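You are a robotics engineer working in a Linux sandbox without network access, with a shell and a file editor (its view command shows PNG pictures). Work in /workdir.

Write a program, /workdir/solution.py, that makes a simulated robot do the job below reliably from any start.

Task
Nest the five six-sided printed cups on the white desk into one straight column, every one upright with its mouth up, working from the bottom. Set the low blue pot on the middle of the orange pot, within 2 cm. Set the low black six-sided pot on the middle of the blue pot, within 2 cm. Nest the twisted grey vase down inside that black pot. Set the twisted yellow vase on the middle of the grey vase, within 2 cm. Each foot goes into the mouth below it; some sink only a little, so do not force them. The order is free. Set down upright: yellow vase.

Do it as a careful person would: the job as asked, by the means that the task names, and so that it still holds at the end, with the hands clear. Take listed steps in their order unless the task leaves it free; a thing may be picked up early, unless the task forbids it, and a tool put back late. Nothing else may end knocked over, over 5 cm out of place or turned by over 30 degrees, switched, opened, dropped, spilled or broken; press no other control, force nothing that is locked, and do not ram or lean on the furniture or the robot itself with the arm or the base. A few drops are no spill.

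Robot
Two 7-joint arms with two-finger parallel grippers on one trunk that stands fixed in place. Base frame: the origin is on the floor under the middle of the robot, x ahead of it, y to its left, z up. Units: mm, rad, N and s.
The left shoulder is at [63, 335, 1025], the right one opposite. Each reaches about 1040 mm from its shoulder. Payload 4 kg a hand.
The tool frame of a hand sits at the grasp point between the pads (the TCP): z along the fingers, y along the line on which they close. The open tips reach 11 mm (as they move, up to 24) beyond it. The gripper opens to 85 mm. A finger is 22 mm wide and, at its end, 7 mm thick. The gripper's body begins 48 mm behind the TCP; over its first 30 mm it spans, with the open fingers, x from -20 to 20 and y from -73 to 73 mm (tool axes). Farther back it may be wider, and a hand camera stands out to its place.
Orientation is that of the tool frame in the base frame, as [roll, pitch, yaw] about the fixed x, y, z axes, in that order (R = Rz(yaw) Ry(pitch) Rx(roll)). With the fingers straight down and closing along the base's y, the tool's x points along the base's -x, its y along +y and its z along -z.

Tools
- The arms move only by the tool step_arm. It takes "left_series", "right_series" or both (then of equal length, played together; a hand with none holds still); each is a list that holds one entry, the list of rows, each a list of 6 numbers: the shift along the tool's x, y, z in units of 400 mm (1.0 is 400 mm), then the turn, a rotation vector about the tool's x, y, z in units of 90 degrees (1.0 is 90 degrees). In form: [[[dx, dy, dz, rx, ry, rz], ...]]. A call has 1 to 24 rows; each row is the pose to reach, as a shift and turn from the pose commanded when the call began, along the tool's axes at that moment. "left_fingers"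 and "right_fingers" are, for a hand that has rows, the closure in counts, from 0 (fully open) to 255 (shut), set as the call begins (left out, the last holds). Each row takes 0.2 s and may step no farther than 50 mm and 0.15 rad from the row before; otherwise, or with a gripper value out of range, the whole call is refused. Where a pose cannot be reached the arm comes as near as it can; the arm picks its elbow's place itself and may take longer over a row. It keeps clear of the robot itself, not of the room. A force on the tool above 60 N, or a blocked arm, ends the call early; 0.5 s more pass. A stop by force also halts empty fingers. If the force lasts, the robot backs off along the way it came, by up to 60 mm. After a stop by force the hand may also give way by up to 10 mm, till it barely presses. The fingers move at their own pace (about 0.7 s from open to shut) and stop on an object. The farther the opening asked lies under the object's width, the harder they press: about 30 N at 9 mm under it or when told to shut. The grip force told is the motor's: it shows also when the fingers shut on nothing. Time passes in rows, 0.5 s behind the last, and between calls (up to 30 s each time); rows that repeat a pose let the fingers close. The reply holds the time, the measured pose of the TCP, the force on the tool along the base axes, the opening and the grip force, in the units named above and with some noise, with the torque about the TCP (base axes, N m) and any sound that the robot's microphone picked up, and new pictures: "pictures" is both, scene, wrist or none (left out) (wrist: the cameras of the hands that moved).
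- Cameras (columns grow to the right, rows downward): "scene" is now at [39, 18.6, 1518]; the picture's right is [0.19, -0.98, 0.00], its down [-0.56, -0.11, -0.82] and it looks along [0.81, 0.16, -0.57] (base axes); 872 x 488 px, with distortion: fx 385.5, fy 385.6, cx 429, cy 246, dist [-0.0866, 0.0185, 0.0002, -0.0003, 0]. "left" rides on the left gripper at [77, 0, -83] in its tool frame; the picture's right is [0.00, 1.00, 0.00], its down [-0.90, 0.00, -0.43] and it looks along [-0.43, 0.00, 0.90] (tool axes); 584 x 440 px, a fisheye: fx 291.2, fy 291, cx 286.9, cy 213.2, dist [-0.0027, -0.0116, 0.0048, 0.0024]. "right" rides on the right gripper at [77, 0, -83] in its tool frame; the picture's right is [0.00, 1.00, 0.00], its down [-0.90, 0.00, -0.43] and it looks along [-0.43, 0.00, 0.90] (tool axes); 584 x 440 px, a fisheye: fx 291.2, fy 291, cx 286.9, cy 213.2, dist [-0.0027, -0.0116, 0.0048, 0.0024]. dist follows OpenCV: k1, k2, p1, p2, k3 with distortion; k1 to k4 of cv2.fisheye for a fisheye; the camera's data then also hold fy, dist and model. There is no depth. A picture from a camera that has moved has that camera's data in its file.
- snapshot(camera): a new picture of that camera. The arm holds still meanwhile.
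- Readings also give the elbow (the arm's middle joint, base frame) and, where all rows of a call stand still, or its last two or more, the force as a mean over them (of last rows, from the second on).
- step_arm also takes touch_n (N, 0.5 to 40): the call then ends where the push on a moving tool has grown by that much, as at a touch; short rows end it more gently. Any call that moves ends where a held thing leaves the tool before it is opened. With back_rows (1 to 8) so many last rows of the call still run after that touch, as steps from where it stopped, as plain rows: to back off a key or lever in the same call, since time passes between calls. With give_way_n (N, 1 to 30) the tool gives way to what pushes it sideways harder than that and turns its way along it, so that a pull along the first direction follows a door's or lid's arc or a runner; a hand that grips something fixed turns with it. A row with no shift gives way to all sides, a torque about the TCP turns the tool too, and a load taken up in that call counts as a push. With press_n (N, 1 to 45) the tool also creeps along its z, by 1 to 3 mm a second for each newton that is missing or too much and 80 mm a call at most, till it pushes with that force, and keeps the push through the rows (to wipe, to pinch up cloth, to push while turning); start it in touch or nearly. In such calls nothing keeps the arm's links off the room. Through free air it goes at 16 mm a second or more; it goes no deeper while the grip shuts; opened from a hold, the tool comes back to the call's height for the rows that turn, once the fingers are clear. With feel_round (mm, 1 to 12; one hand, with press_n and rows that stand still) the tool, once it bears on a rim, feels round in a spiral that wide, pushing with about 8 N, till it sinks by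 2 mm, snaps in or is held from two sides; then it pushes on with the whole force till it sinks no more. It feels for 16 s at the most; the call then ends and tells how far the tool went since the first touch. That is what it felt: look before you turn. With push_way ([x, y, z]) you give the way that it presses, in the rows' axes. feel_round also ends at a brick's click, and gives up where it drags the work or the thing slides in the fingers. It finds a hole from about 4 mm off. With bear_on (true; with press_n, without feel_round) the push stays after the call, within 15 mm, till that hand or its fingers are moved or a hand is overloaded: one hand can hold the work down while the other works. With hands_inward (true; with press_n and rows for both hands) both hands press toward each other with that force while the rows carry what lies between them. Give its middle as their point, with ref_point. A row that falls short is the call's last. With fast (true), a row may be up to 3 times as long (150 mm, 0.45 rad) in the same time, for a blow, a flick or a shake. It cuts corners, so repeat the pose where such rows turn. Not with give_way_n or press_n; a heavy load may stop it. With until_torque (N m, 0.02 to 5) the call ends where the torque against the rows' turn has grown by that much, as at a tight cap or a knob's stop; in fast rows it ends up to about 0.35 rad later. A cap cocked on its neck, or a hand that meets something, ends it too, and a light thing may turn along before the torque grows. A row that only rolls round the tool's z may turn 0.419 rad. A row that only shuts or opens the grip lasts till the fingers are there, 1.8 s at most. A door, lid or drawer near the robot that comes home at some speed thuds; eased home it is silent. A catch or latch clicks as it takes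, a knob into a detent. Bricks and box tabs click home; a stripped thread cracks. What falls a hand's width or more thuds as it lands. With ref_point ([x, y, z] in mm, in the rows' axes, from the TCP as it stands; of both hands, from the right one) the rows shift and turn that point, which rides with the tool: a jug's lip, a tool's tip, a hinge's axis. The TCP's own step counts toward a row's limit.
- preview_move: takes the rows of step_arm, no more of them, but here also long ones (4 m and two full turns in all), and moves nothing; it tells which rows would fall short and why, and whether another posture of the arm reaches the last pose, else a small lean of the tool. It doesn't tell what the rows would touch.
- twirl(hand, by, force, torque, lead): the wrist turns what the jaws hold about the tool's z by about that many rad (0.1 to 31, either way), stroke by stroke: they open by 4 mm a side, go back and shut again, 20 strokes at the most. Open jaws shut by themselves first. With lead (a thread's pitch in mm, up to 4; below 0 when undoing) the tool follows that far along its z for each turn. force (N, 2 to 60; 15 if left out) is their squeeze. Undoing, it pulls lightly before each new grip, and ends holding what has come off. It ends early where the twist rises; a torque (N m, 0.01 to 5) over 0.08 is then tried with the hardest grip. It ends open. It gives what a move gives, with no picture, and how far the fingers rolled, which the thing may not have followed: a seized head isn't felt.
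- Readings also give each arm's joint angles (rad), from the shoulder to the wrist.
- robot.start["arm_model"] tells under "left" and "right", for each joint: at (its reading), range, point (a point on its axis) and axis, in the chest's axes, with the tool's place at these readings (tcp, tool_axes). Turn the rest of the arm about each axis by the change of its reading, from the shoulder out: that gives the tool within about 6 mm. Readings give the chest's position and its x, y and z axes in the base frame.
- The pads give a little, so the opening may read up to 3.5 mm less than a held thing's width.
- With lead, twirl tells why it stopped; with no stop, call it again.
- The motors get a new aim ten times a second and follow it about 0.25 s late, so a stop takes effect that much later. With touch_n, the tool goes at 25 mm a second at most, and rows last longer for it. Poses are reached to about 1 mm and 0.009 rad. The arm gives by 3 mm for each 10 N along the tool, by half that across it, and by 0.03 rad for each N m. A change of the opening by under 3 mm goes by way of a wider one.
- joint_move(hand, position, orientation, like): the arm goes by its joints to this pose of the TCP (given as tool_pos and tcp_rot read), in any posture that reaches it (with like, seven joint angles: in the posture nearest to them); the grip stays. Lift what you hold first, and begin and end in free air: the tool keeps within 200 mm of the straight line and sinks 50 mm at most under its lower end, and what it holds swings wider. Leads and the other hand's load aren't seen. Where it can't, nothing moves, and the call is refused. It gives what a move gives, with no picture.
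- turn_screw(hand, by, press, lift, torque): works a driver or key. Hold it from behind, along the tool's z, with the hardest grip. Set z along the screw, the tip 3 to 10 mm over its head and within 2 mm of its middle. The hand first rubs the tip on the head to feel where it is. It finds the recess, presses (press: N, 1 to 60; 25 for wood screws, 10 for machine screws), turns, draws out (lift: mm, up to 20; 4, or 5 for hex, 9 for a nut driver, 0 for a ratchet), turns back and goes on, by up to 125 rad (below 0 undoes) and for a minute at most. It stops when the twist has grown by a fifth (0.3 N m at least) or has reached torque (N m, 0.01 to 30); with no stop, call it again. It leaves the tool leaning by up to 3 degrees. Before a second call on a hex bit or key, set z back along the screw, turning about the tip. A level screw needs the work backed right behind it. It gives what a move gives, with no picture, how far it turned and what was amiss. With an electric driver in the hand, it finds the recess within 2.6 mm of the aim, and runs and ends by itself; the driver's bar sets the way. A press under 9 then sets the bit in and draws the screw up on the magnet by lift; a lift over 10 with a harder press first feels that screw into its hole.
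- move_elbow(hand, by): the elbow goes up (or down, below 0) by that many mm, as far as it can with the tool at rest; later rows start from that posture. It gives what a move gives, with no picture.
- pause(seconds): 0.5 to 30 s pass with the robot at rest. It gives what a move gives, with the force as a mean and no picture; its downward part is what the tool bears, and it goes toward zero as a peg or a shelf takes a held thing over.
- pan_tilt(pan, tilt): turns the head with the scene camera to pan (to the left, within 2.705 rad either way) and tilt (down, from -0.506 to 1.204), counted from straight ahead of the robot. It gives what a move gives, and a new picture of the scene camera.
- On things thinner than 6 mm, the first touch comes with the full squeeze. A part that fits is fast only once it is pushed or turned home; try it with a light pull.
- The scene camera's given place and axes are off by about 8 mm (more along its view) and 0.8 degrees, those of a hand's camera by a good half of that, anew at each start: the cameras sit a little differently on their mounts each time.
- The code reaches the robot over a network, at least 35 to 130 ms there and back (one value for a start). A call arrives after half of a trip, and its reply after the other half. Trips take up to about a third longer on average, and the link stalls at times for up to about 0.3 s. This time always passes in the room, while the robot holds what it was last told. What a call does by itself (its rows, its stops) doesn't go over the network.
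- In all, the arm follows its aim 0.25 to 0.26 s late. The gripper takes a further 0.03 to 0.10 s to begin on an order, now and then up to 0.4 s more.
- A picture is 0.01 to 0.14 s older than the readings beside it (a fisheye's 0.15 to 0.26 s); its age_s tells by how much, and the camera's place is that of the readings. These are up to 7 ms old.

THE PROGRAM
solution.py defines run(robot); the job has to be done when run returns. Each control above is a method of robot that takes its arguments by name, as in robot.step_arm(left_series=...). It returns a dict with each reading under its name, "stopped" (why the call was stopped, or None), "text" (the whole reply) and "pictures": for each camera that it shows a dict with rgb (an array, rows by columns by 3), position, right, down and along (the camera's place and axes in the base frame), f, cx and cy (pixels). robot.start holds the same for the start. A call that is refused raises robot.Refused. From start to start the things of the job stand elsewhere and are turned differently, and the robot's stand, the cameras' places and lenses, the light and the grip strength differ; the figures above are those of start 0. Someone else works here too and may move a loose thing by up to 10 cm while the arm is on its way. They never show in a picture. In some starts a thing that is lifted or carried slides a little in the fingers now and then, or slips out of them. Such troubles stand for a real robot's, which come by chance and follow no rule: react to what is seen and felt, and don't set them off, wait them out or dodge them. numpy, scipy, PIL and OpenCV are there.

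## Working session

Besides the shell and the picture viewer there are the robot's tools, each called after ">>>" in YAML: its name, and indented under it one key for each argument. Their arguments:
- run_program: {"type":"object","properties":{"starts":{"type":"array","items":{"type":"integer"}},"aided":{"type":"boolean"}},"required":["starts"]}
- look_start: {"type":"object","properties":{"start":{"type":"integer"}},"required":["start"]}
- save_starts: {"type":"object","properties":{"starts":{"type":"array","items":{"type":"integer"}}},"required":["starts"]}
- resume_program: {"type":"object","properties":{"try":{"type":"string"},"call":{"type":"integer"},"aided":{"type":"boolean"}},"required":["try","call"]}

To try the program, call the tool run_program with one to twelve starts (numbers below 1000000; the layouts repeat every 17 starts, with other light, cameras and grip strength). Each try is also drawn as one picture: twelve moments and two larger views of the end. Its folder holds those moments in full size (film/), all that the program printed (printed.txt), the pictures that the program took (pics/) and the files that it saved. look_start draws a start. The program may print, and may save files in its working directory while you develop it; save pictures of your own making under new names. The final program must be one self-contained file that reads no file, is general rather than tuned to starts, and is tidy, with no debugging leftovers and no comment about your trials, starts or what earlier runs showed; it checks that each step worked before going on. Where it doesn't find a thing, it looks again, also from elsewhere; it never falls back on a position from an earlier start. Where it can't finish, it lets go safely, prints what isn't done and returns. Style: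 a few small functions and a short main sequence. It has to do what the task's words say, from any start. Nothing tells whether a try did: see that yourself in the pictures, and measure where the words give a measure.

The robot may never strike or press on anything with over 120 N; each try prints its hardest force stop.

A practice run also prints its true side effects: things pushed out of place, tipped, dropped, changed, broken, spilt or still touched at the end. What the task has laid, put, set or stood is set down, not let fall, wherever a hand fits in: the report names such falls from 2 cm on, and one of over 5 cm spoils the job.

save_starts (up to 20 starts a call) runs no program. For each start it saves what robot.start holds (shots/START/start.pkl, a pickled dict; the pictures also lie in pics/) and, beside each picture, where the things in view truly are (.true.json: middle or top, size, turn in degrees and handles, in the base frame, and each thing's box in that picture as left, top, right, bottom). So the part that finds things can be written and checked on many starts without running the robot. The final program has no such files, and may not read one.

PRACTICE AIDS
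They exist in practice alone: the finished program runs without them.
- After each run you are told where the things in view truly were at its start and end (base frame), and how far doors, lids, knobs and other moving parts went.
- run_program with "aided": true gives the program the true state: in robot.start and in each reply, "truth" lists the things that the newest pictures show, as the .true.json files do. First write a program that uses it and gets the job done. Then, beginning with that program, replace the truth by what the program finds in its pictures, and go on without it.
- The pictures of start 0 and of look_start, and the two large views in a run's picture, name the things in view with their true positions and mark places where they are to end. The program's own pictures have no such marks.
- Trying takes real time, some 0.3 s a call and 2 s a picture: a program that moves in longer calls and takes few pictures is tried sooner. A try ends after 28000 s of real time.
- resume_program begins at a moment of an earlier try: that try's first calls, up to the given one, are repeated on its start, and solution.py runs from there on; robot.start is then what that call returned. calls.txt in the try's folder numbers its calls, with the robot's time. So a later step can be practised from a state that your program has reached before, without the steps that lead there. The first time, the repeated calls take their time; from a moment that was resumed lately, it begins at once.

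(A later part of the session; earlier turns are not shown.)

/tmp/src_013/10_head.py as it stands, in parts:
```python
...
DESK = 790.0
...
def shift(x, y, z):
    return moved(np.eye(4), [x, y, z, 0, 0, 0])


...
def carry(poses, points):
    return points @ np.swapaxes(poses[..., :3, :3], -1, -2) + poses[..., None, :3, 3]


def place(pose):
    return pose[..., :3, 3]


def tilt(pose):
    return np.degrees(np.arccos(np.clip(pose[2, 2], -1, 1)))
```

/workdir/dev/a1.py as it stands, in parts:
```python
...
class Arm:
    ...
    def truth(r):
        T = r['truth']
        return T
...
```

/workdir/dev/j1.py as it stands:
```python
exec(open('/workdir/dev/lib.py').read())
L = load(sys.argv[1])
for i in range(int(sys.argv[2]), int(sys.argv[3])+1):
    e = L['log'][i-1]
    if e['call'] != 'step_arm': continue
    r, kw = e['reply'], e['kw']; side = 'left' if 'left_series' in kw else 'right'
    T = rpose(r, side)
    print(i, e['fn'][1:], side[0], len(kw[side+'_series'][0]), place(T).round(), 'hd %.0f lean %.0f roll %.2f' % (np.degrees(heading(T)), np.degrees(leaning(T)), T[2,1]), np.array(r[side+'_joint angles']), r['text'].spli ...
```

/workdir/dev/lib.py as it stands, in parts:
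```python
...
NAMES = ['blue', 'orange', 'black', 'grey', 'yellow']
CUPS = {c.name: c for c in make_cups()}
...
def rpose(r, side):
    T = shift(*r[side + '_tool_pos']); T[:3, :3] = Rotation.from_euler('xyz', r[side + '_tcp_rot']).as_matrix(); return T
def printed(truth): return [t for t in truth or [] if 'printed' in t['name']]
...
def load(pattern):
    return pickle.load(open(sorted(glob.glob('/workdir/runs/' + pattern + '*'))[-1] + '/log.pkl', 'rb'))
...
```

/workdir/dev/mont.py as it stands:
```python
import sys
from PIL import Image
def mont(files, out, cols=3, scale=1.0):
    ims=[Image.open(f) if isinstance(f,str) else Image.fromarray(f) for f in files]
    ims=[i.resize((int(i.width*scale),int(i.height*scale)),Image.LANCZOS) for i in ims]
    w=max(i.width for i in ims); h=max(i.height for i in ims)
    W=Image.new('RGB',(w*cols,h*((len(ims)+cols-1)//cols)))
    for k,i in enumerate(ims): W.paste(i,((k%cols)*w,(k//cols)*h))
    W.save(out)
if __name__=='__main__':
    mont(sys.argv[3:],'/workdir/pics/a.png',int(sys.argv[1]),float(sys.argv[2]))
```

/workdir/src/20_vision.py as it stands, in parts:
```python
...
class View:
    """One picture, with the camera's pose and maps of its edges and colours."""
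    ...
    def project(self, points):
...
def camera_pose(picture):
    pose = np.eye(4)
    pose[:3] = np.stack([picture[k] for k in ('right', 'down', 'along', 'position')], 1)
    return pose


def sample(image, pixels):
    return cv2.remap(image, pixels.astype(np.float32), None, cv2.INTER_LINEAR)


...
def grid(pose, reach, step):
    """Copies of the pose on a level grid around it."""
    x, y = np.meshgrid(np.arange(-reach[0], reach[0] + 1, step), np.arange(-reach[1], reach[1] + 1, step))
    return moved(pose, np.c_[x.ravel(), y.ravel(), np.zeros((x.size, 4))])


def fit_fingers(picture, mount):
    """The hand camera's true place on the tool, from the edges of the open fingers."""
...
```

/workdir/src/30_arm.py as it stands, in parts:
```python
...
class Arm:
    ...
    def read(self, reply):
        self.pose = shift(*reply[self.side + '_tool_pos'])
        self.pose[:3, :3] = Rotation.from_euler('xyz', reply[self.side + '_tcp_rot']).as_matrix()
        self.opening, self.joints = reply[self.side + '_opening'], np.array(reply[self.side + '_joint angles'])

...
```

```bash
cd /workdir; python3 dev/ev.py 020_start242 | cut -c1-190
```

```text
== /workdir/runs/020_start242 440 calls
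7 13.9 LAY yellow [ 660. -420.] 21
9 27.1 check yellow s0.73 d[-1.2 -3.  -1.1] tilt0.3 err [-0.6  0.6 -1.1] tt0
11 29.5 check yellow s0.62 d[-0.5 -1.1  1.3] tilt0.6 err [-1.5 -0.3  0.3] tt0
13 33.4 check yellow s0.80 d[-0.  -0.7  0.1] tilt0.9 err [-1.5 -0.7  0.4] tt0
16 37.1 see_held yellow s0.73 d[ 1.1 -0.7  0.2] tilt0.6 err [-1.1 -1.   0.7] tt0
17 42.0 trouble the right arm stopped: stopped in row 15 (right hand): the held thing left the tool; the commanded pose is now the measured one
19 47.5 LAY blue [860.  40.] -124
21 52.3 check blue s0.79 d[-0.9 -8.1  0.4] tilt0.9 err [-0.7 -1.3  0.8] tt0
23 54.8 check blue s0.89 d[0.7 1.  0.8] tilt0.6 err [ 0.1 -0.3  1.5] tt0
25 58.4 check blue s0.93 d[-0.   0.   0.4] tilt0.3 err [ 0.3 -0.3  1.9] tt0
28 62.0 see_held blue s0.90 d[-0.6 -0.  -0.4] tilt0.6 err [ 0.5 -0.2  1.3] tt0
33 74.7 release blue s0.93 d[-4.5  3.9 -1.5] tilt82.2 err [-0.4 -0.3 -0.9] tt82
37 81.5 survey col 0 ora[703, -110, 845] blu[841, 23, 826]t82 bla[697, -283, 845] gre[686, 330, 868] yel[731, -361, 896]
41 93.0 hunt blue s0.88 d[ 1.   1.4 -2.4] tilt82.9 err [0.7 1.1 1.2] tt82
44 104.5 check blue s0.89 d[-1.  -0.6 -3. ] tilt82.2 err [-0.4  0.5 -2.1] tt82
46 107.0 check blue s0.93 d[-0.6 -0.8 -0.1] tilt82.1 err [-1.  -0.4 -2.3] tt82
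48 110.7 check blue s0.94 d[ 0.5 -0.4  1.7] tilt82.3 err [-0.5 -0.7 -0.5] tt82
51 114.2 see_held blue s0.92 d[ 0.6  0.8 -0.5] tilt82.2 err [-0.8 -0.6 -0.5] tt82
52 117.0 trouble the right arm stopped: stopped in row 8 (right hand): the held thing left the tool; the commanded pose is now the measured one
57 124.4 survey col 1 ora[703, -110, 845] blu[848, -65, 845] bla[697, -283, 845] gre[686, 330, 868] yel[731, -361, 896]
61 134.8 hunt blue s0.64 d[17.8 72.4 14.7] tilt0.0 err [-0.3  1.   0.3] tt0
64 147.3 check blue s0.73 d[ 0.8  0.4 -0.7] tilt3.0 err [ 0.1  2.7 -0.3] tt0
66 149.8 check blue s0.88 d[-1.2 -0.7  0.5] tilt0.9 err [-0.4  1.   0.2] tt0
68 153.5 check blue s0.90 d[-0.6 -0.7  0.4] tilt1.0 err [-0.9  0.3  0.6] tt0
71 157.1 see_held blue s0.87 d[0.8 0.5 0. ] tilt1.0 err [-0.9 -0.1 -0.2] tt0
73 160.9 see_held blue s0.93 d[-0.1 -0.   0.2] tilt0.5 err [-0.8  0.2  0.6] tt1
73 160.9 bring orange s0.80 d[ 0.  -3.2 -0. ] tilt0.0 err [-0.3  0.2  0.4] tt0
75 163.3 see_held blue s0.91 d[ 0.8 -0.8  0.6] tilt11.3 err [-0.6  0.3  0.3] tt11
78 170.8 see_held blue s0.97 d[-0.1  0.1  0. ] tilt0.2 err [-0.1  0.8  0.4] tt1
78 170.8 INSERT blue rel15 left sunk 9.6 off [1.2 0.6] F[0.9, 0.6, 2.3] touch
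81 174.2 release blue s0.98 d[ 0.4  0.1 -0.5] tilt0.0 err [ 0.3  0.9 -0.1] tt1
86 185.2 survey col 2 ora[704, -113, 845] blu[704, -112, 889] bla[697, -283, 845] gre[686, 330, 868] yel[731, -361, 896]
89 194.5 check black s0.85 d[-37.4 -11.5  -0.3] tilt0.7 err [1.2 0.8 0. ] tt0
89 194.5 trouble the black cup has moved
94 202.5 survey col 2 ora[704, -113, 845] blu[704, -112, 889] bla[660, -294, 844] gre[686, 330, 868] yel[731, -361, 896]
96 208.3 check black s0.85 d[-1.4 -0.5  0.2] tilt0.4 err [-0.6  0.4  0.2] tt0
98 210.8 check black s0.91 d[-0.2 -0.7  0.9] tilt0.4 err [-0.7 -0.4  1.1] tt0
100 214.4 check black s0.93 d[-0.3 -0.3  0. ] tilt0.5 err [-1.  -0.6  1.1] tt0
103 217.6 see_held black s0.89 d[ 0.7 -2.3 -0. ] tilt0.5 err [-1.5 -0.2  1. ] tt0
105 220.7 see_held black s0.87 d[-0.1  0.   0.1] tilt0.2 err [-0.6 -0.1  0.8] tt0
105 220.7 bring blue s0.87 d[-0.1 -0.3  0. ] tilt0.0 err [ 0.1  0.6 -0.1] tt1
107 223.1 see_held black s0.94 d[ 0.1  0.  -0.1] tilt12.1 err [-0.7 -0.3  0.2] tt12
110 230.5 see_held black s0.82 d[-0.  -0.  -0.2] tilt0.2 err [-0.6 -0.5  0.2] tt0
110 230.5 INSERT black rel45 right sunk 9.4 off [ 0.4 -0.3] F[-0.8, 0.1, 0.5] touch
113 233.9 release black s0.87 d[-0.3 -0.  -0.2] tilt0.1 err [-0.8 -0.6 -0. ] tt0
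117 238.9 survey col 3 ora[704, -113, 845] blu[704, -113, 889] bla[704, -113, 934] gre[686, 330, 868] yel[731, -361, 896]
119 244.0 check grey s0.82 d[-3.4 -1.   0.1] tilt0.8 err [0.1 1.9 0.1] tt0
121 246.4 check grey s0.87 d[-0.7 -1.  -0. ] tilt0.9 err [-0.5  0.9  0.1] tt0
123 250.1 check grey s0.80 d[ 0.6 -0.5  0.8] tilt0.9 err [0.2 0.4 0.8] tt0
126 253.4 see_held grey s0.78 d[-0.8  1.  -0.3] tilt0.8 err [-1.   0.4  0.2] tt0
127 255.9 trouble the left arm stopped: stopped in row 8 (left hand): the held thing left the tool; the commanded pose is now the measured one
132 262.3 survey col 3 ora[704, -113, 845] blu[704, -113, 889] bla[704, -113, 934] gre[703, 202, 868] yel[731, -361, 896]
136 268.2 hunt grey s0.37 d[184.9  42.9  -6.3] tilt85.0 err [173.6 395.2   3.3] tt0
140 280.2 hunt grey s0.36 d[ -80.4 -113.7   -6.3] tilt89.5 err [-143.4  279.     6.4] tt0
144 292.8 hunt grey s0.36 d[ 23.3 -30.6  -6.3] tilt87.5 err [167.8 399.7   5. ] tt0
148 304.0 hunt grey s0.30 d[-80.4 144.6  -6.3] tilt87.6 err [-143.4  278.2    5.1] tt0
152 315.2 hunt grey s0.54 d[ -54.7 -215.9  -15.8] tilt88.3 err [140.  -78.6  -3.9] tt0
155 327.4 check grey s0.47 d[-2.7  0.8 -1.7] tilt94.6 err [137.  -76.1  -1.4] tt0
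157 330.6 check grey s0.62 d[30.4  0.7 -0.1] tilt100.8 err [169.  -78.9   2.7] tt0
157 330.6 trouble the grey cup has moved
162 341.5 survey col 3 ora[704, -113, 845] blu[704, -113, 889] bla[704, -113, 934] gre[833, -194, 812]t101 yel[731, -361, 896]
166 350.5 hunt grey s0.32 d[ -23.4 -159.    -6.3] tilt92.1 err [158.6  39.    8.1] tt86
170 360.2 hunt grey s0.36 d[ -46.8 -111.4   -6.3] tilt86.9 err [162.1  40.    4.6] tt86
174 371.1 hunt grey s0.32 d[-81.2 175.1  -6.3] tilt89.0 err [-142.2   45.4    6. ] tt0
179 387.0 hunt grey s0.47 d[ -49.6 -201.9   -2. ] tilt97.6 err [145.8 -62.4  16.2] tt0
182 398.9 check grey s0.56 d[ 30.  -11.2  -3.2] tilt97.1 err [176.6 -77.2  12.6] tt0
182 398.9 trouble the grey cup has moved
186 404.3 survey col 3 ora[704, -113, 845] blu[704, -113, 889] bla[704, -113, 934] gre[840, -193, 825]t97 yel[731, -361, 896]
190 413.1 hunt grey s0.43 d[-11.4  32.   -6.3] tilt93.1 err [132.3 -89.7   8.8] tt0
193 426.1 check grey s0.54 d[ -0.4 -16.6   0.7] tilt86.4 err [ 124.7 -106.6    4.9] tt0
195 430.1 check grey s0.55 d[ 1.5  0.4 -4.1] tilt85.4 err [ 127.5 -106.2    0.1] tt0
196 434.1 trouble the hand touched something on its way down to the grey cup
200 439.6 survey col 3 ora[704, -113, 845] blu[704, -113, 889] bla[704, -113, 934] gre[830, -177, 820]t85 yel[731, -361, 896]
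204 448.5 hunt grey s0.45 d[ -0.7   0.6 -10.8] tilt101.5 err [ 129.9 -104.9   10. ] tt0
207 460.7 check grey s0.53 d[ 0.3 -0.6  3.2] tilt91.2 err [ 125.1 -106.3    6.2] tt0
209 464.2 check grey s0.54 d[ 0.4  0.7 -4.8] tilt90.7 err [ 126.1 -105.6    1. ] tt0
211 468.5 check grey s0.52 d[ 1.2 -2.8 -6.7] tilt90.6 err [ 127.2 -108.4   -5.8] tt0
211 468.5 trouble the grey cup has moved
215 474.8 survey col 3 ora[704, -113, 845] blu[704, -113, 889] bla[704, -113, 934] gre[831, -179, 811]t91 yel[731, -361, 896]
219 484.1 hunt grey s0.49 d[-2.9  8.9 -4.5] tilt115.6 err [123.4 -95.6 -19.6] tt1
222 497.6 check grey s0.51 d[ 1.6 -3.5  0.8] tilt107.4 err [ 123.9 -101.1   21. ] tt0
224 500.8 check grey s0.70 d[ 1.8 -4.4 -2.2] tilt112.3 err [ 126.8 -104.5   21.9] tt0
226 504.4 check grey s0.66 d[-1.2  0.2  8.3] tilt112.4 err [ 125.  -104.3  -14.8] tt1
226 504.4 trouble the grey cup has moved
230 510.4 survey col 3 ora[704, -113, 845] blu[704, -113, 889] bla[704, -113, 934] gre[830, -178, 832]t112 yel[731, -361, 896]
234 519.3 hunt grey s0.39 d[ 0.3 13.5 -6.3] tilt85.3 err [133.6 -93.4   3.5] tt0
238 528.7 hunt grey s0.39 d[ -46.  -204.4   -6.3] tilt93.1 err [162.9 -51.    8.8] tt86
242 538.4 hunt grey s0.34 d[ 167.6 -158.9  -12.1] tilt99.7 err [140.3 -39.2   7.5] tt86
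247 554.1 hunt grey s0.48 d[ -49.4 -203.5   -4.9] tilt100.1 err [145.6 -63.1  15. ] tt0
250 566.4 check grey s0.51 d[38.8 -9.1 -2.9] tilt96.6 err [185.7 -76.6   9.8] tt0
250 566.4 trouble the grey cup has moved
254 571.8 survey col 3 ora[704, -113, 845] blu[704, -113, 889] bla[704, -113, 934] gre[849, -193, 822]t97 yel[731, -361, 896]
258 580.6 hunt grey s0.45 d[-20.5  11.3  -8.8] tilt98.3 err [ 130.3 -109.8    9.8] tt0
259 589.1 trouble the grey cup is out of reach
262 590.4 survey col 3 ora[704, -113, 845] blu[704, -113, 889] bla[704, -113, 934] gre[829, -181, 821]t98 yel[731, -361, 896]
266 596.4 hunt grey s0.38 d[ 1.6 16.9 -6.3] tilt86.5 err [126.3 -93.3   4.3] tt0
270 606.4 hunt grey s0.39 d[43.3 48.1 31.6] tilt55.3 err [169.3 -83.6  22.4] tt0
274 616.8 hunt grey s0.24 d[-82.  114.8  -6.3] tilt87.9 err [-143.   -15.1    5.2] tt0
280 636.6 hunt grey s0.47 d[ -49.5 -205.1   -6.3] tilt100.2 err [145.4 -64.7  13.6] tt0
283 648.7 check grey s0.57 d[ 18.7 -14.6  -2.1] tilt108.2 err [164.  -85.9  16.7] tt0
285 651.6 check grey s0.56 d[ 0.2 -1.  -4.5] tilt101.0 err [165.3 -85.8   7.5] tt0
286 655.5 trouble the hand touched something on its way down to the grey cup
290 661.4 survey col 3 ora[704, -113, 845] blu[704, -113, 889] bla[704, -113, 934] gre[829, -201, 817]t101 yel[731, -361, 896]
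294 670.5 hunt grey s0.45 d[ 1.2 37.5 -6.3] tilt87.9 err [132.6 -92.    5.2] tt0
295 679.2 trouble the grey cup is out of reach
298 680.5 survey col 3 ora[704, -113, 845] blu[704, -113, 889] bla[704, -113, 934] gre[831, -163, 824]t88 yel[731, -361, 896]
302 686.5 hunt grey s0.46 d[-1.1 -3.9 -8.5] tilt116.1 err [125.7 -92.1  21.7] tt0
305 698.8 check grey s0.58 d[ 1.6 -5.6  0.8] tilt106.6 err [ 125.2 -100.    16.5] tt0
307 702.0 check grey s0.64 d[ 1.2 -5.7 -0.8] tilt112.3 err [ 127.1 -104.4   19.3] tt0
309 705.9 check grey s0.64 d[50.3  2.2 -4.5] tilt113.3 err [ 170.9 -100.8   15.5] tt0
309 705.9 trouble the grey cup has moved
313 711.9 survey col 3 ora[704, -113, 845] blu[704, -113, 889] bla[704, -113, 934] gre[883, -176, 817]t113 yel[731, -361, 896]
317 721.3 hunt grey s0.44 d[-78.  -19.   -6.3] tilt88.2 err [141.6 -84.2   5.4] tt0
320 734.2 check grey s0.62 d[41.2  1.5 -0.7] tilt95.0 err [182.2 -78.    9.4] tt0
320 734.2 trouble the grey cup has moved
324 739.6 survey col 3 ora[704, -113, 845] blu[704, -113, 889] bla[704, -113, 934] gre[846, -194, 823]t95 yel[731, -361, 896]
328 748.5 hunt grey s0.43 d[-15.   25.8 -14.1] tilt110.1 err [129.8 -94.7  12.3] tt0
332 758.4 hunt grey s0.34 d[-15.7 -96.3  -6.3] tilt86.3 err [193.1  55.3   4.2] tt86
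336 769.2 hunt grey s0.29 d[-81.9 120.1  -6.3] tilt88.0 err [-142.9   -9.4    5.3] tt0
341 785.7 hunt grey s0.40 d[ -55.8 -204.6   -6.3] tilt87.8 err [141.1 -72.5   5.2] tt0
345 794.3 hunt grey s0.31 d[-90.5 163.6  -0.1] tilt103.3 err [-150.5  291.8   21.9] tt0
350 809.9 hunt grey s0.48 d[ 39.4 -71.4  -0.3] tilt66.3 err [ 173.7 -179.4   -2.9] tt86
351 819.3 trouble the grey cup is out of reach
354 820.5 survey col 3 ora[704, -113, 845] blu[704, -113, 889] bla[704, -113, 934] gre[899, -571, 830]t66 yel[731, -361, 896]
358 826.6 hunt grey s0.48 d[-45.9  -7.5  -6.3] tilt92.1 err [ 165.2 -146.     8.1] tt86
361 842.2 check grey s0.58 d[-0.6 -3.9 -0.6] tilt83.3 err [ 167.4 -150.3    1.5] tt86
363 845.9 check grey s0.59 d[53.9  3.1 -4.8] tilt83.5 err [ 212.1 -147.2   -3.1] tt86
363 845.9 trouble the grey cup has moved
368 858.1 survey col 3 ora[704, -113, 845] blu[704, -113, 889] bla[704, -113, 934] gre[907, -580, 818]t84 yel[731, -361, 896]
372 867.0 hunt grey s0.52 d[-51.6  -1.6  -6.3] tilt93.9 err [ 164.4 -148.4    9.3] tt86
375 882.5 check grey s0.58 d[-1.6 -2.8 -0.1] tilt89.0 err [ 166.5 -151.1    5.9] tt86
377 886.1 check grey s0.53 d[-1.5  0.3 -3.9] tilt97.4 err [ 162.6 -151.1    7.7] tt86
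378 890.2 trouble the hand touched something on its way down to the grey cup
383 901.1 survey col 3 ora[704, -113, 845] blu[704, -113, 889] bla[704, -113, 934] gre[852, -584, 820]t97 yel[731, -361, 896]
387 909.7 hunt grey s0.45 d[68.9  4.7 -6.3] tilt88.0 err [ 224.9 -146.5    5.4] tt86
388 919.6 trouble the grey cup is out of reach
391 920.8 survey col 3 ora[704, -113, 845] blu[704, -113, 889] bla[704, -113, 934] gre[921, -579, 824]t88 yel[731, -361, 896]
395 927.1 hunt grey s0.40 d[ 41.3 -76.1  -6.3] tilt74.1 err [ 234.7 -261.1   -4. ] tt86
399 937.7 hunt grey s0.43 d[-130.7 -152.6   -6.3] tilt84.3 err [  78.  -255.6    2.8] tt86
402 950.6 trouble the grey cup is not where it was
402 950.6 check grey s0.32 d[-13.9 -13.    1.7] tilt85.3 err [  64.  -266.9    5.2] tt86
406 955.6 survey col 3 ora[704, -113, 845] blu[704, -113, 889] bla[704, -113, 934] gre[729, -653, 824]t84 yel[731, -361, 896]
410 962.1 hunt grey s0.46 d[175.9 170.9 -12.1] tilt103.2 err [202.  -52.    9.8] tt86
413 978.4 trouble the grey cup is not where it was
413 978.4 check grey s0.39 d[13.9 52.3  1.2] tilt96.2 err [221.6   2.7   6.3] tt86
418 988.8 survey col 3 ora[704, -113, 845] blu[704, -113, 889] bla[704, -113, 934] gre[905, -482, 818]t103 yel[731, -361, 896]
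422 995.0 hunt grey s0.45 d[-85.6  13.2  -6.3] tilt85.3 err [168.4 -72.2   3.5] tt86
425 1008.3 trouble the grey cup is not where it was
425 1008.3 check grey s0.28 d[ -1.  -57.5   3. ] tilt90.4 err [ 167.5 -135.5   10. ] tt86
429 1013.3 survey col 3 ora[704, -113, 845] blu[704, -113, 889] bla[704, -113, 934] gre[820, -468, 824]t85 yel[731, -361, 896]
433 1019.0 hunt grey s0.48 d[ -21.8 -184.2   -6.3] tilt76.1 err [  70.  -257.1   -2.7] tt86
436 1031.0 check grey s0.49 d[ -3.9 -11.6  -0. ] tilt69.0 err [  67.9 -265.1   -7.3] tt86
438 1033.7 check grey s0.51 d[ 1.6 -3.2 -2.7] tilt67.7 err [  70.1 -266.7  -10.9] tt86
439 1037.8 trouble the hand touched something on its way down to the grey cup
```

View /workdir/runs/020_start242/film.png

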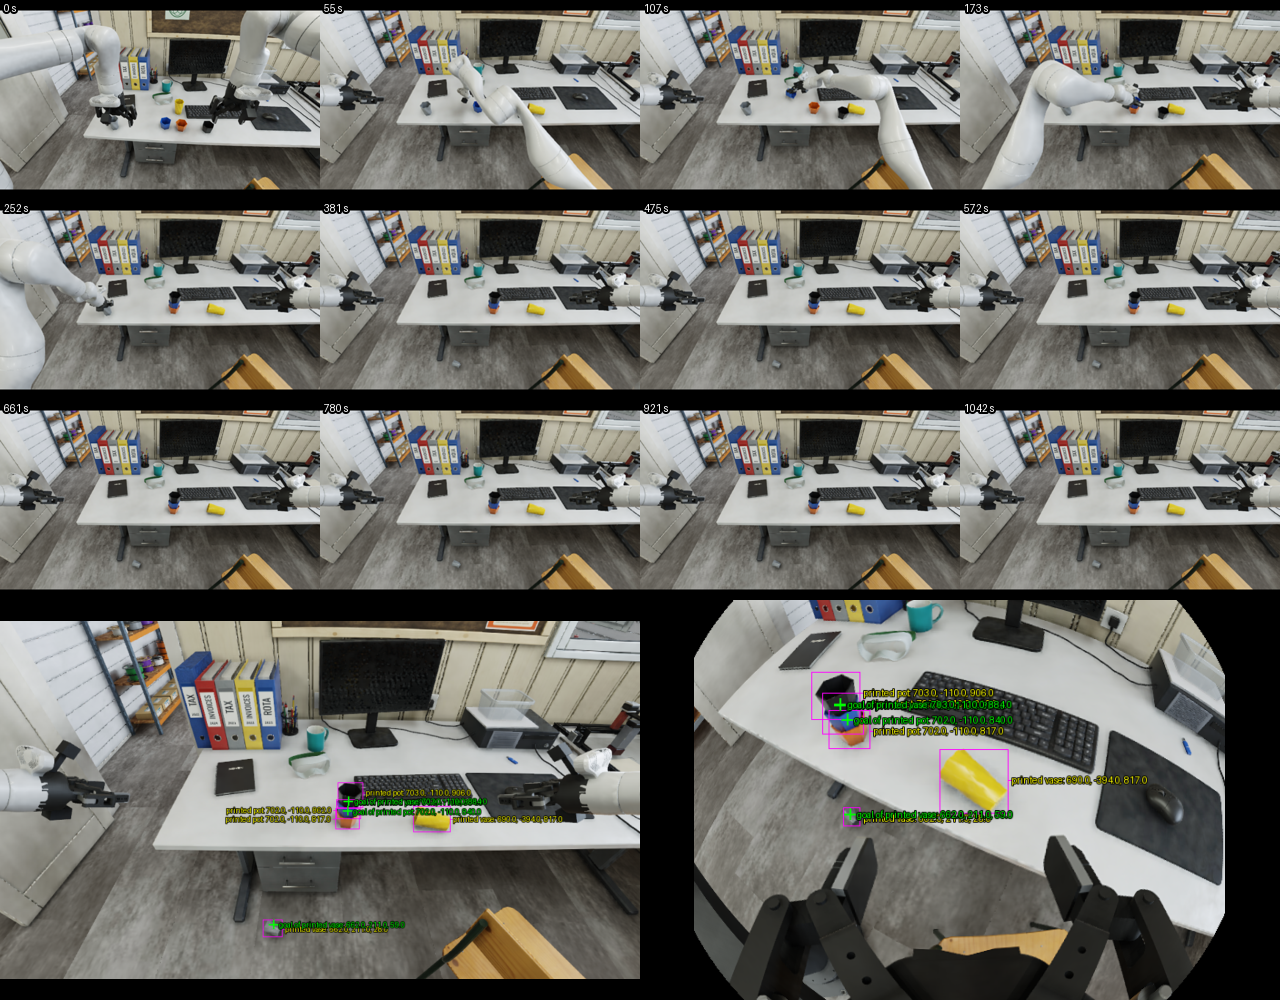

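```bash
cd /workdir; cat > dev/slips.py <<'E'
exec(open('/workdir/dev/lib.py').read())
for f in sorted(glob.glob('/workdir/runs/' + (sys.argv[1] if len(sys.argv) > 1 else '0[12]') + '*/log.pkl')):
    L = pickle.load(open(f, 'rb'))
    if 'ev' not in L: continue
    log = L['log']
    for i, e in enumerate(log):
        r = e['reply']
        if r.get('stopped') and 'left the tool' in r['stopped']:
            side = 'left' if 'left_series' in e['kw'] else 'right'
            held = [v for v in L['ev'] if v[2] == 'spot' and v[0] <= i and v[3] in ('see_held', 'check')]
            if not held: continue
            n = held[-1][4]; cup = CUPS[n]
            prev = [x['reply'] for x in log[:i] if side + '_tool_pos' in x['reply']][-1]
            T0, T1 = rpose(prev, side), rpose(r, side)
            rows = np.array(e['kw'][side + '_series'][0]); k = int(r['stopped'].split('row ')[1].split()[0])
            P = carry(T0, rows[:, :3] * 400)
            v = (P[k - 1] - (P[k - 2] if k > 1 else place(T0))) / 0.2
            tl = [v2[0] for v2 in L['ev'] if v2[2] == 'spot' and v2[0] <= i and v2[3] == 'check'][-1]
            tgrip = [x['reply']['t'] for x in log[:i] if x['kw'].get(side + '_fingers') == 255][-1]
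            after = [x['reply']['truth'] for x in log[i:i + 9] if x['call'] == 'pan_tilt' and x['reply'].get('truth')]
            end = ''
            if after:
                c = [t for t in printed(after[0]) if abs(max(t['size']) - max(cup.height, 76)) < 1.5]
                c = min(c, key=lambda t: np.linalg.norm(np.array(t['centre'][:2]) - place(T1)[:2])) if c else None
                if c: end = f"-> {c['centre']} tilt {c['tilt']} d {np.round(np.array(c['centre'][:2]) - place(T1)[:2])}"
            print(f[14:26], i + 1, n, e['fn'][2], f"row {k}/{len(rows)} from {place(T0).round()} at {place(T1).round()} foot {place(T1)[2] + 10 - cup.height - DESK:.0f} v {v.round()} tilt {tilt(held[-1][6]):.0f}", end)
E
python3 dev/slips.py; for r in 014 015 017 018 020; do python3 dev/ev.py $r spot 2>/dev/null; done | grep -E '==| hunt ' | awk '/==/{d=$2; next} {print substr(d,15), $0}' | grep -v start242 | cut -c1-130
```

```text
014_start205 47 105.0 hunt blue s0.68 d[ 1.9 -0.  -6.5] tilt82.8 err [ 1.6  0.4 -2.9] tt82
014_start208 45 98.6 hunt blue s0.62 d[ 0.3 -0.1 -2.4] tilt82.2 err [-0.5 -0.2 -0.2] tt82
014_start208 108 217.6 hunt grey s0.42 d[-2.1 -0.6 -6.3] tilt85.1 err [-1.6 -0.   2.3] tt84
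014_start209 46 103.7 hunt blue s0.62 d[-0.3  0.7 -2.4] tilt81.3 err [-1.3 -0.3  0.4] tt82
014_start209 88 186.6 hunt black s0.52 d[-0.8  0.  -4. ] tilt81.6 err [-1.7  0.1 -2. ] tt82
014_start209 321 700.6 hunt yellow none
014_start209 326 710.4 hunt yellow none
014_start209 330 717.3 hunt yellow none
014_start209 335 727.5 hunt yellow s0.08 d[-135.3 -143.6   -6.3] tilt84.0 err [-146.8 -373.     1.1] tt0
014_start209 340 739.8 hunt yellow none
014_start209 345 749.1 hunt yellow none
014_start209 350 758.2 hunt yellow none
014_start209 355 767.5 hunt yellow s0.19 d[-136.3  -26.5   -6.3] tilt95.6 err [-141.6 -546.8   11.8] tt0
014_start209 359 777.2 hunt yellow none
014_start209 371 793.5 hunt yellow none
014_start209 376 803.2 hunt yellow none
014_start210 39 88.4 hunt blue s0.53 d[-0.5 -0.3 -2.4] tilt82.9 err [-0.8  0.1  1.2] tt82
014_start210 56 123.2 hunt blue s0.50 d[ 31.3 -47.3  16.6] tilt0.9 err [1.6 1.6 2.2] tt0
014_start210 96 206.6 hunt black s0.37 d[-12.8 -24.6  14.7] tilt0.0 err [0.3 1.4 0.3] tt0
014_start210 101 222.5 hunt black s0.48 d[-77.2 -88.7  15.3] tilt1.6 err [1.  2.  0.9] tt0
017_start212 19 48.1 hunt blue s0.86 d[-90.6  -5.4  14.7] tilt0.0 err [1.  0.7 0.4] tt0
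017_start214 62 133.9 hunt black s0.62 d[  7.6 -20.1  14.7] tilt0.0 err [ 0.6 -0.5  0.3] tt0
017_start215 96 183.4 hunt yellow s0.76 d[ 40.2 168.3  -6.3] tilt83.9 err [0.5 1.4 0.1] tt86
017_start215 135 264.8 hunt yellow s0.84 d[-7.  98.2 66. ] tilt0.0 err [-0.3  1.2 -0. ] tt0
018_start221 72 145.1 hunt grey s0.82 d[-32.8 147.   38. ] tilt0.0 err [ 0.8 -0.2  0. ] tt0
020_start241 69 156.3 hunt black s0.92 d[ 1.3 -0.5 -2.4] tilt81.2 err [ 0.6 -0.5  0.4] tt82
020_start241 140 287.0 hunt yellow s0.77 d[-0.7  0.8 -6.3] tilt84.7 err [-2.3  0.9  0.8] tt86
020_start243 75 177.4 hunt black s0.91 d[ 5.9 -7.2 -2.4] tilt81.6 err [-0.2 -0.7 -0.5] tt82
020_start243 172 368.3 hunt yellow s0.71 d[-1.  -1.7 -6.3] tilt83.6 err [-0.7 -1.2 -0.2] tt86
020_start244 47 117.2 hunt blue s0.94 d[ 0.2  0.5 -2.4] tilt81.8 err [ 0.  -0.1 -0.3] tt82
020_start244 87 201.1 hunt blue s0.69 d[-39.1  63.4  14.7] tilt0.0 err [-0.5 -0.1  0.3] tt0
020_start244 140 302.4 hunt grey s0.82 d[ 0.3  0.6 -6.3] tilt82.9 err [0.3 0.6 0.9] tt84
020_start244 179 386.2 hunt grey s0.60 d[-115.6  -51.7   -6.3] tilt83.5 err [-0.9 -0.6  1.3] tt84
020_start245 85 174.4 hunt grey s0.46 d[-128.8 -241.4   -6.3] tilt54.6 err [ -86.4 -212.6  -15.9] tt84
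020_start245 100 210.1 hunt grey s0.44 d[126.8 219.6  15.1] tilt72.9 err [  0.4 -16.6  16.6] tt84
020_start245 117 254.3 hunt grey s0.48 d[-125.6 -230.5   -6.3] tilt56.6 err [ -87.  -222.6  -14.8] tt84
020_start245 132 287.0 hunt grey s0.29 d[ 15.6 162.9  -2.6] tilt99.7 err [-111.6  -93.7   17. ] tt84
020_start245 137 305.4 hunt grey s0.67 d[ 19.4 216.3  -6.3] tilt82.8 err [0.9 0.4 1.8] tt84
020_start246 93 205.3 hunt grey s0.76 d[-0.3  0.8 -6.3] tilt83.6 err [-0.6  1.6  1.3] tt84
020_start246 140 294.9 hunt yellow s0.72 d[-0.3  0.8 -6.3] tilt84.7 err [-0.   0.9  0.7] tt86Traceback (most recent call last):
  File "/workdir/dev/slips.py", line 18, in <module>
    tl = [v2[0] for v2 in L['ev'] if v2[2] == 'spot' and v2[0] <= i and v2[3] == 'check'][-1]
         ~~~~~~~~~~~~~~~~~~~~~~~~~~~~~~~~~~~~~~~~~~~~~~~~~~~~~~~~~~~~~~~~~~~~~~~~~~~~~~~~^^^^
IndexError: list index out of range
```

```bash
cd /workdir; sed -i '/tl = \[v2/d; /tgrip = /d' dev/slips.py; python3 dev/slips.py; python3 dev/ev.py 020_start245 | sed -n '/^8[0-9] /,/^14[0-9] /p' | cut -c1-170; python3 dev/ev.py 020_start246 | sed -n '/^8[0-9] /,/^10[0-9] /p' | cut -c1-170;  python3 dev/j1.py 020_start242 52 58 | cut -c1-200
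```

```text
012_start201 47 black move row 9/23 from [ 746. -446.  885.] at [ 724. -299.  916.] foot 81 v [-17. 111.  19.] tilt 1 -> [830.0, -490.0, 824.0] tilt 82 d [ 106. -191.]
013_start206 105 yellow move row 7/15 from [852.  86. 935.] at [ 758.   75. 1005.] foot 119 v [-100.  -12.   62.] tilt 1 -> [889.0, 73.0, 846.0] tilt 39 d [130.  -2.]
014_start210 87 black move row 11/11 from [ 779. -212.  882.] at [748. -60. 960.] foot 125 v [0. 0. 0.] tilt 0 -> [782.0, -70.0, 817.0] tilt 0 d [ 34. -10.]
017_start214 49 black move row 11/11 from [ 809. -298.  875.] at [ 668. -238.  954.] foot 119 v [0. 0. 0.] tilt 1 -> [707.0, -246.0, 817.0] tilt 0 d [39. -8.]
017_start215 87 yellow move row 8/19 from [688. 226. 926.] at [671. 103. 988.] foot 102 v [ -14. -111.   46.] tilt 0 -> [722.0, 248.0, 818.0] tilt 86 d [ 51. 145.]
017_start215 126 yellow move row 18/21 from [760. 400. 927.] at [ 663.   54. 1061.] foot 175 v [ -31. -113.   41.] tilt 0 -> [695.0, 132.0, 843.0] tilt 0 d [32. 78.]
018_start221 63 grey move row 11/17 from [734. 294. 907.] at [711. 116. 983.] foot 125 v [ -16. -111.   44.] tilt 1 -> [719.0, 253.0, 829.0] tilt 0 d [  8. 137.]
020_start242 17 yellow move row 15/18 from [ 862. -105.  928.] at [ 726. -356.  900.] foot 14 v [ -58. -107.    0.] tilt 1 
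020_start242 52 blue move row 8/24 from [848.  34. 861.] at [814. -86. 887.] foot 53 v [ -35. -115.    0.] tilt 82 -> [866.0, 6.0, 817.0] tilt 0 d [52. 92.]
020_start242 127 grey move row 8/19 from [682. 328. 908.] at [669. 207. 957.] foot 99 v [ -14. -114.   38.] tilt 1 -> [398.0, 182.0, 28.0] tilt 84 d [-271.  -25.]
020_start244 78 blue move row 13/17 from [720. 277. 872.] at [739.  40. 902.] foot 68 v [   9. -117.   12.] tilt 0 -> [740.0, 134.0, 817.0] tilt 0 d [ 1. 94.]
020_start244 170 grey move row 14/24 from [ 719. -483.  906.] at [ 735. -223.  974.] foot 116 v [  7. 111.  27.] tilt 1 -> [704.0, -290.0, 818.0] tilt 84 d [-31. -67.]
80 163.5 survey col 3 ora[821, -22, 845] blu[821, -22, 890] bla[820, -22, 934] gre[699, 237, 822]t84 yel[779, 152, 896]
85 174.4 hunt grey s0.46 d[-128.8 -241.4   -6.3] tilt54.6 err [ -86.4 -212.6  -15.9] tt84
88 189.8 trouble the grey cup is not where it was
88 189.8 check grey s0.23 d[-6.7 16.9 -1.4] tilt56.6 err [ -89.2 -195.6  -16.2] tt84
96 204.5 survey col 3 ora[821, -22, 845] blu[821, -22, 890] bla[820, -22, 934] gre[570, -4, 824]t55 yel[779, 152, 896]
100 210.1 hunt grey s0.44 d[126.8 219.6  15.1] tilt72.9 err [  0.4 -16.6  16.6] tt84
104 230.4 trouble the grey cup is not where it was
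104 230.4 check grey s0.39 d[15.5 24.2 -3.1] tilt69.5 err [16.6  7.2 11.4] tt84
112 243.9 survey col 3 ora[821, -22, 845] blu[821, -22, 890] bla[820, -22, 934] gre[697, 215, 845]t73 yel[779, 152, 896]
117 254.3 hunt grey s0.48 d[-125.6 -230.5   -6.3] tilt56.6 err [ -87.  -222.6  -14.8] tt84
120 267.4 trouble the grey cup is not where it was
120 267.4 check grey s0.27 d[ -4.9 -74.5  -1.6] tilt57.6 err [-247.8  -34.   -15.8] tt0
128 281.3 survey col 3 ora[821, -22, 845] blu[821, -22, 890] bla[819, -23, 934] gre[571, -15, 824]t57 yel[779, 152, 896]
132 287.0 hunt grey s0.29 d[ 15.6 162.9  -2.6] tilt99.7 err [-111.6  -93.7   17. ] tt84
137 305.4 hunt grey s0.67 d[ 19.4 216.3  -6.3] tilt82.8 err [0.9 0.4 1.8] tt84
141 323.0 check grey s0.62 d[-0.1  0.6 -2.9] tilt84.2 err [ 0.7  0.4 -0.1] tt84
82 190.1 see_held black s0.77 d[-0.1 -0.1  0. ] tilt0.2 err [-0.7 -0.2  0.7] tt0
82 190.1 INSERT black rel15 right sunk 9.9 off [ 0.6 -0.8] F[0.7, 0.5, 0.8] touch
85 193.9 release black s0.88 d[-0.1  0.6  0. ] tilt0.5 err [-0.6  0.4  0.7] tt0
89 198.7 survey col 3 ora[662, -196, 845] blu[662, -196, 890] bla[661, -198, 935] gre[684, 56, 821]t84 yel[749, -348, 823]t85
93 205.3 hunt grey s0.76 d[-0.3  0.8 -6.3] tilt83.6 err [-0.6  1.6  1.3] tt84
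96 217.7 check grey s0.62 d[ 0.9 -1.  -3.2] tilt84.3 err [ 0.4  0.5 -1.4] tt84
98 220.4 check grey s0.74 d[-0.9  0.2  0.2] tilt84.2 err [-0.3  0.9 -1.3] tt84
100 224.2 check grey s0.53 d[-0.4  0.2  0.7] tilt84.3 err [-0.6  1.1 -0.5] tt84
52 ['play', 'move'] r 24 [814. -86. 887.] hd 23 lean 40 roll -0.12 [ 0.38  0.91  0.3   1.23 -0.98  0.49  0.84] 
53 ['play', 'fingers'] r 3 [813. -86. 887.] hd 23 lean 40 roll -0.12 [ 0.38  0.91  0.3   1.24 -0.98  0.49  0.84] 
54 ['play', 'move'] r 19 [ 501. -450. 1102.] hd 26 lean 52 roll 0.00 [-0.54  0.09  0.27  1.98 -1.07  1.05  1.82] 
58 ['play', 'move'] r 17 [ 742. -128.  969.] hd 4 lean 29 roll -0.00 [ 0.58  0.72  0.48  1.23 -0.3   0.77 -0.06] 
```

```bash
cd /workdir; cat > dev/hunts.py <<'E'
"""Collect every logged hunt: close views, latest and first survey, truth."""
exec(open('/workdir/dev/lib.py').read())
import os
os.makedirs('/workdir/dev/hunts', exist_ok=True)
for f in sorted(glob.glob('/workdir/runs/' + sys.argv[1] + '*/log.pkl')):
    L = pickle.load(open(f, 'rb')); log = L['log']
    hs = [e for e in L['ev'] if e[2] == 'spot' and e[3] == 'hunt']
    if not hs: continue
    m0 = {k: np.linalg.inv(rpose(L['start'], k)) @ camera_pose(L['start']['pictures'][k]) for k in ('left', 'right')}
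    M = {}
    def pv(j):
        k, p = list(log[j]['reply']['pictures'].items())[0]
        if k == 'scene': return p, camera_pose(p)
        if k not in M: M[k] = fit_fingers(p, m0[k])[0]
        return p, camera_pose(p) @ np.linalg.inv(m0[k]) @ M[k]
    surveys = [j for j, e in enumerate(log) if e['call'] == 'pan_tilt']
    first = [pv(j) for j in range(surveys[0], surveys[0] + 3)]
    T0 = dict(zip(NAMES, printed(log[surveys[0]]['reply']['truth'])))
    for e in hs:
        i = e[0]; fn, n, before, pose, sc, vp, truth = e[3:]
        s = max(j for j in surveys if j < i)
        close = [j for j in range(s + 3, i) if log[j]['call'] == 'snapshot'][-2:]
        if len(close) < 2: continue
        c = [t for t in printed(log[s]['reply']['truth'])]
        true = dict(zip(NAMES, c))[n] if len(c) == 5 else None
        pickle.dump(dict(name=n, point=place(before), pose=pose, score=sc, first=first, now=[pv(j) for j in range(s, s + 3)], close=[pv(j) for j in close], true=true, home=T0[n]['centre']), open(f'/workdir/dev/hunts/{f[14:26]}_{i:03d}.pkl', 'wb'))
E
for r in 014 017 018 020; do python3 dev/hunts.py $r; done; ls dev/hunts | wc -l; cat > dev/h1.py <<'E'
exec(open('/workdir/dev/lib.py').read())
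out = []
for name in sys.argv[1:]:
    H = pickle.load(open(f'/workdir/dev/hunts/{name}.pkl', 'rb'))
    now, first = [View(*p) for p in H['now']], [View(*p) for p in H['first']]
    spots = grid(shift(760, -80, DESK + 30), (260, 600), 4); pts = place(spots)[:, None]
    d = [np.abs(sample(cv2.GaussianBlur(a.rgb, (0, 0), 1.5), a.project(pts)) - sample(cv2.GaussianBlur(b.rgb, (0, 0), 1.5), b.project(pts))).max(-1).reshape(301, 131).T[::-1, ::-1] for a, b in zip(now, first)]
    top = sample(now[0].rgb, now[0].project(pts)).reshape(301, 131, 3).transpose(1, 0, 2)[::-1, ::-1]
    med = np.median(d, 0); over = top.copy(); over[med > 20] = (255, 0, 255)
    out.append(np.hstack([top] + [np.dstack([np.clip(x * 4, 0, 255)] * 3) for x in d] + [over]))
cv2.imwrite('/workdir/pics/h1.png', np.vstack(out)[..., ::-1])
E
python3 dev/h1.py 020_start242_152 020_start245_085 020_start244_179 017_start214_062 017_start215_096 014_start210_096 018_start221_072
```

```text
80Traceback (most recent call last):
  File "/workdir/dev/h1.py", line 7, in <module>
    d = [np.abs(sample(cv2.GaussianBlur(a.rgb, (0, 0), 1.5), a.project(pts)) - sample(cv2.GaussianBlur(b.rgb, (0, 0), 1.5), b.project(pts))).max(-1).reshape(301, 131).T[::-1, ::-1] for a, b in zip(now, first)]
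                ~~~~~~^^^^^^^^^^^^^^^^^^^^^^^^^^^^^^^^^^^^^^^^^^^^^^^^^^^^^^
  File "<string>", line 100, in sample
cv2.error: OpenCV(4.12.0) /io/opencv/modules/imgproc/src/imgwarp.cpp:1713: error: (-215:Assertion failed) dst.cols < SHRT_MAX && dst.rows < SHRT_MAX && src.cols < SHRT_MAX && src.rows < SHRT_MAX in function 'remap'
```

View /workdir/pics/h1.png

```text
The path /workdir/pics/h1.png does not exist. Please provide a valid path.
```

```bash
cd /workdir; sed -i 's/pts = place(spots)\[:, None\]/pts = place(spots).reshape(301, 131, 3)/' dev/h1.py; python3 dev/h1.py 020_start242_152 020_start245_085 020_start244_179 017_start214_062 017_start215_096 014_start210_096 018_start221_072
```

```text
[ WARN:0@0.826] global loadsave.cpp:1063 imwrite_ Unsupported depth image for selected encoder is fallbacked to CV_8U.
```

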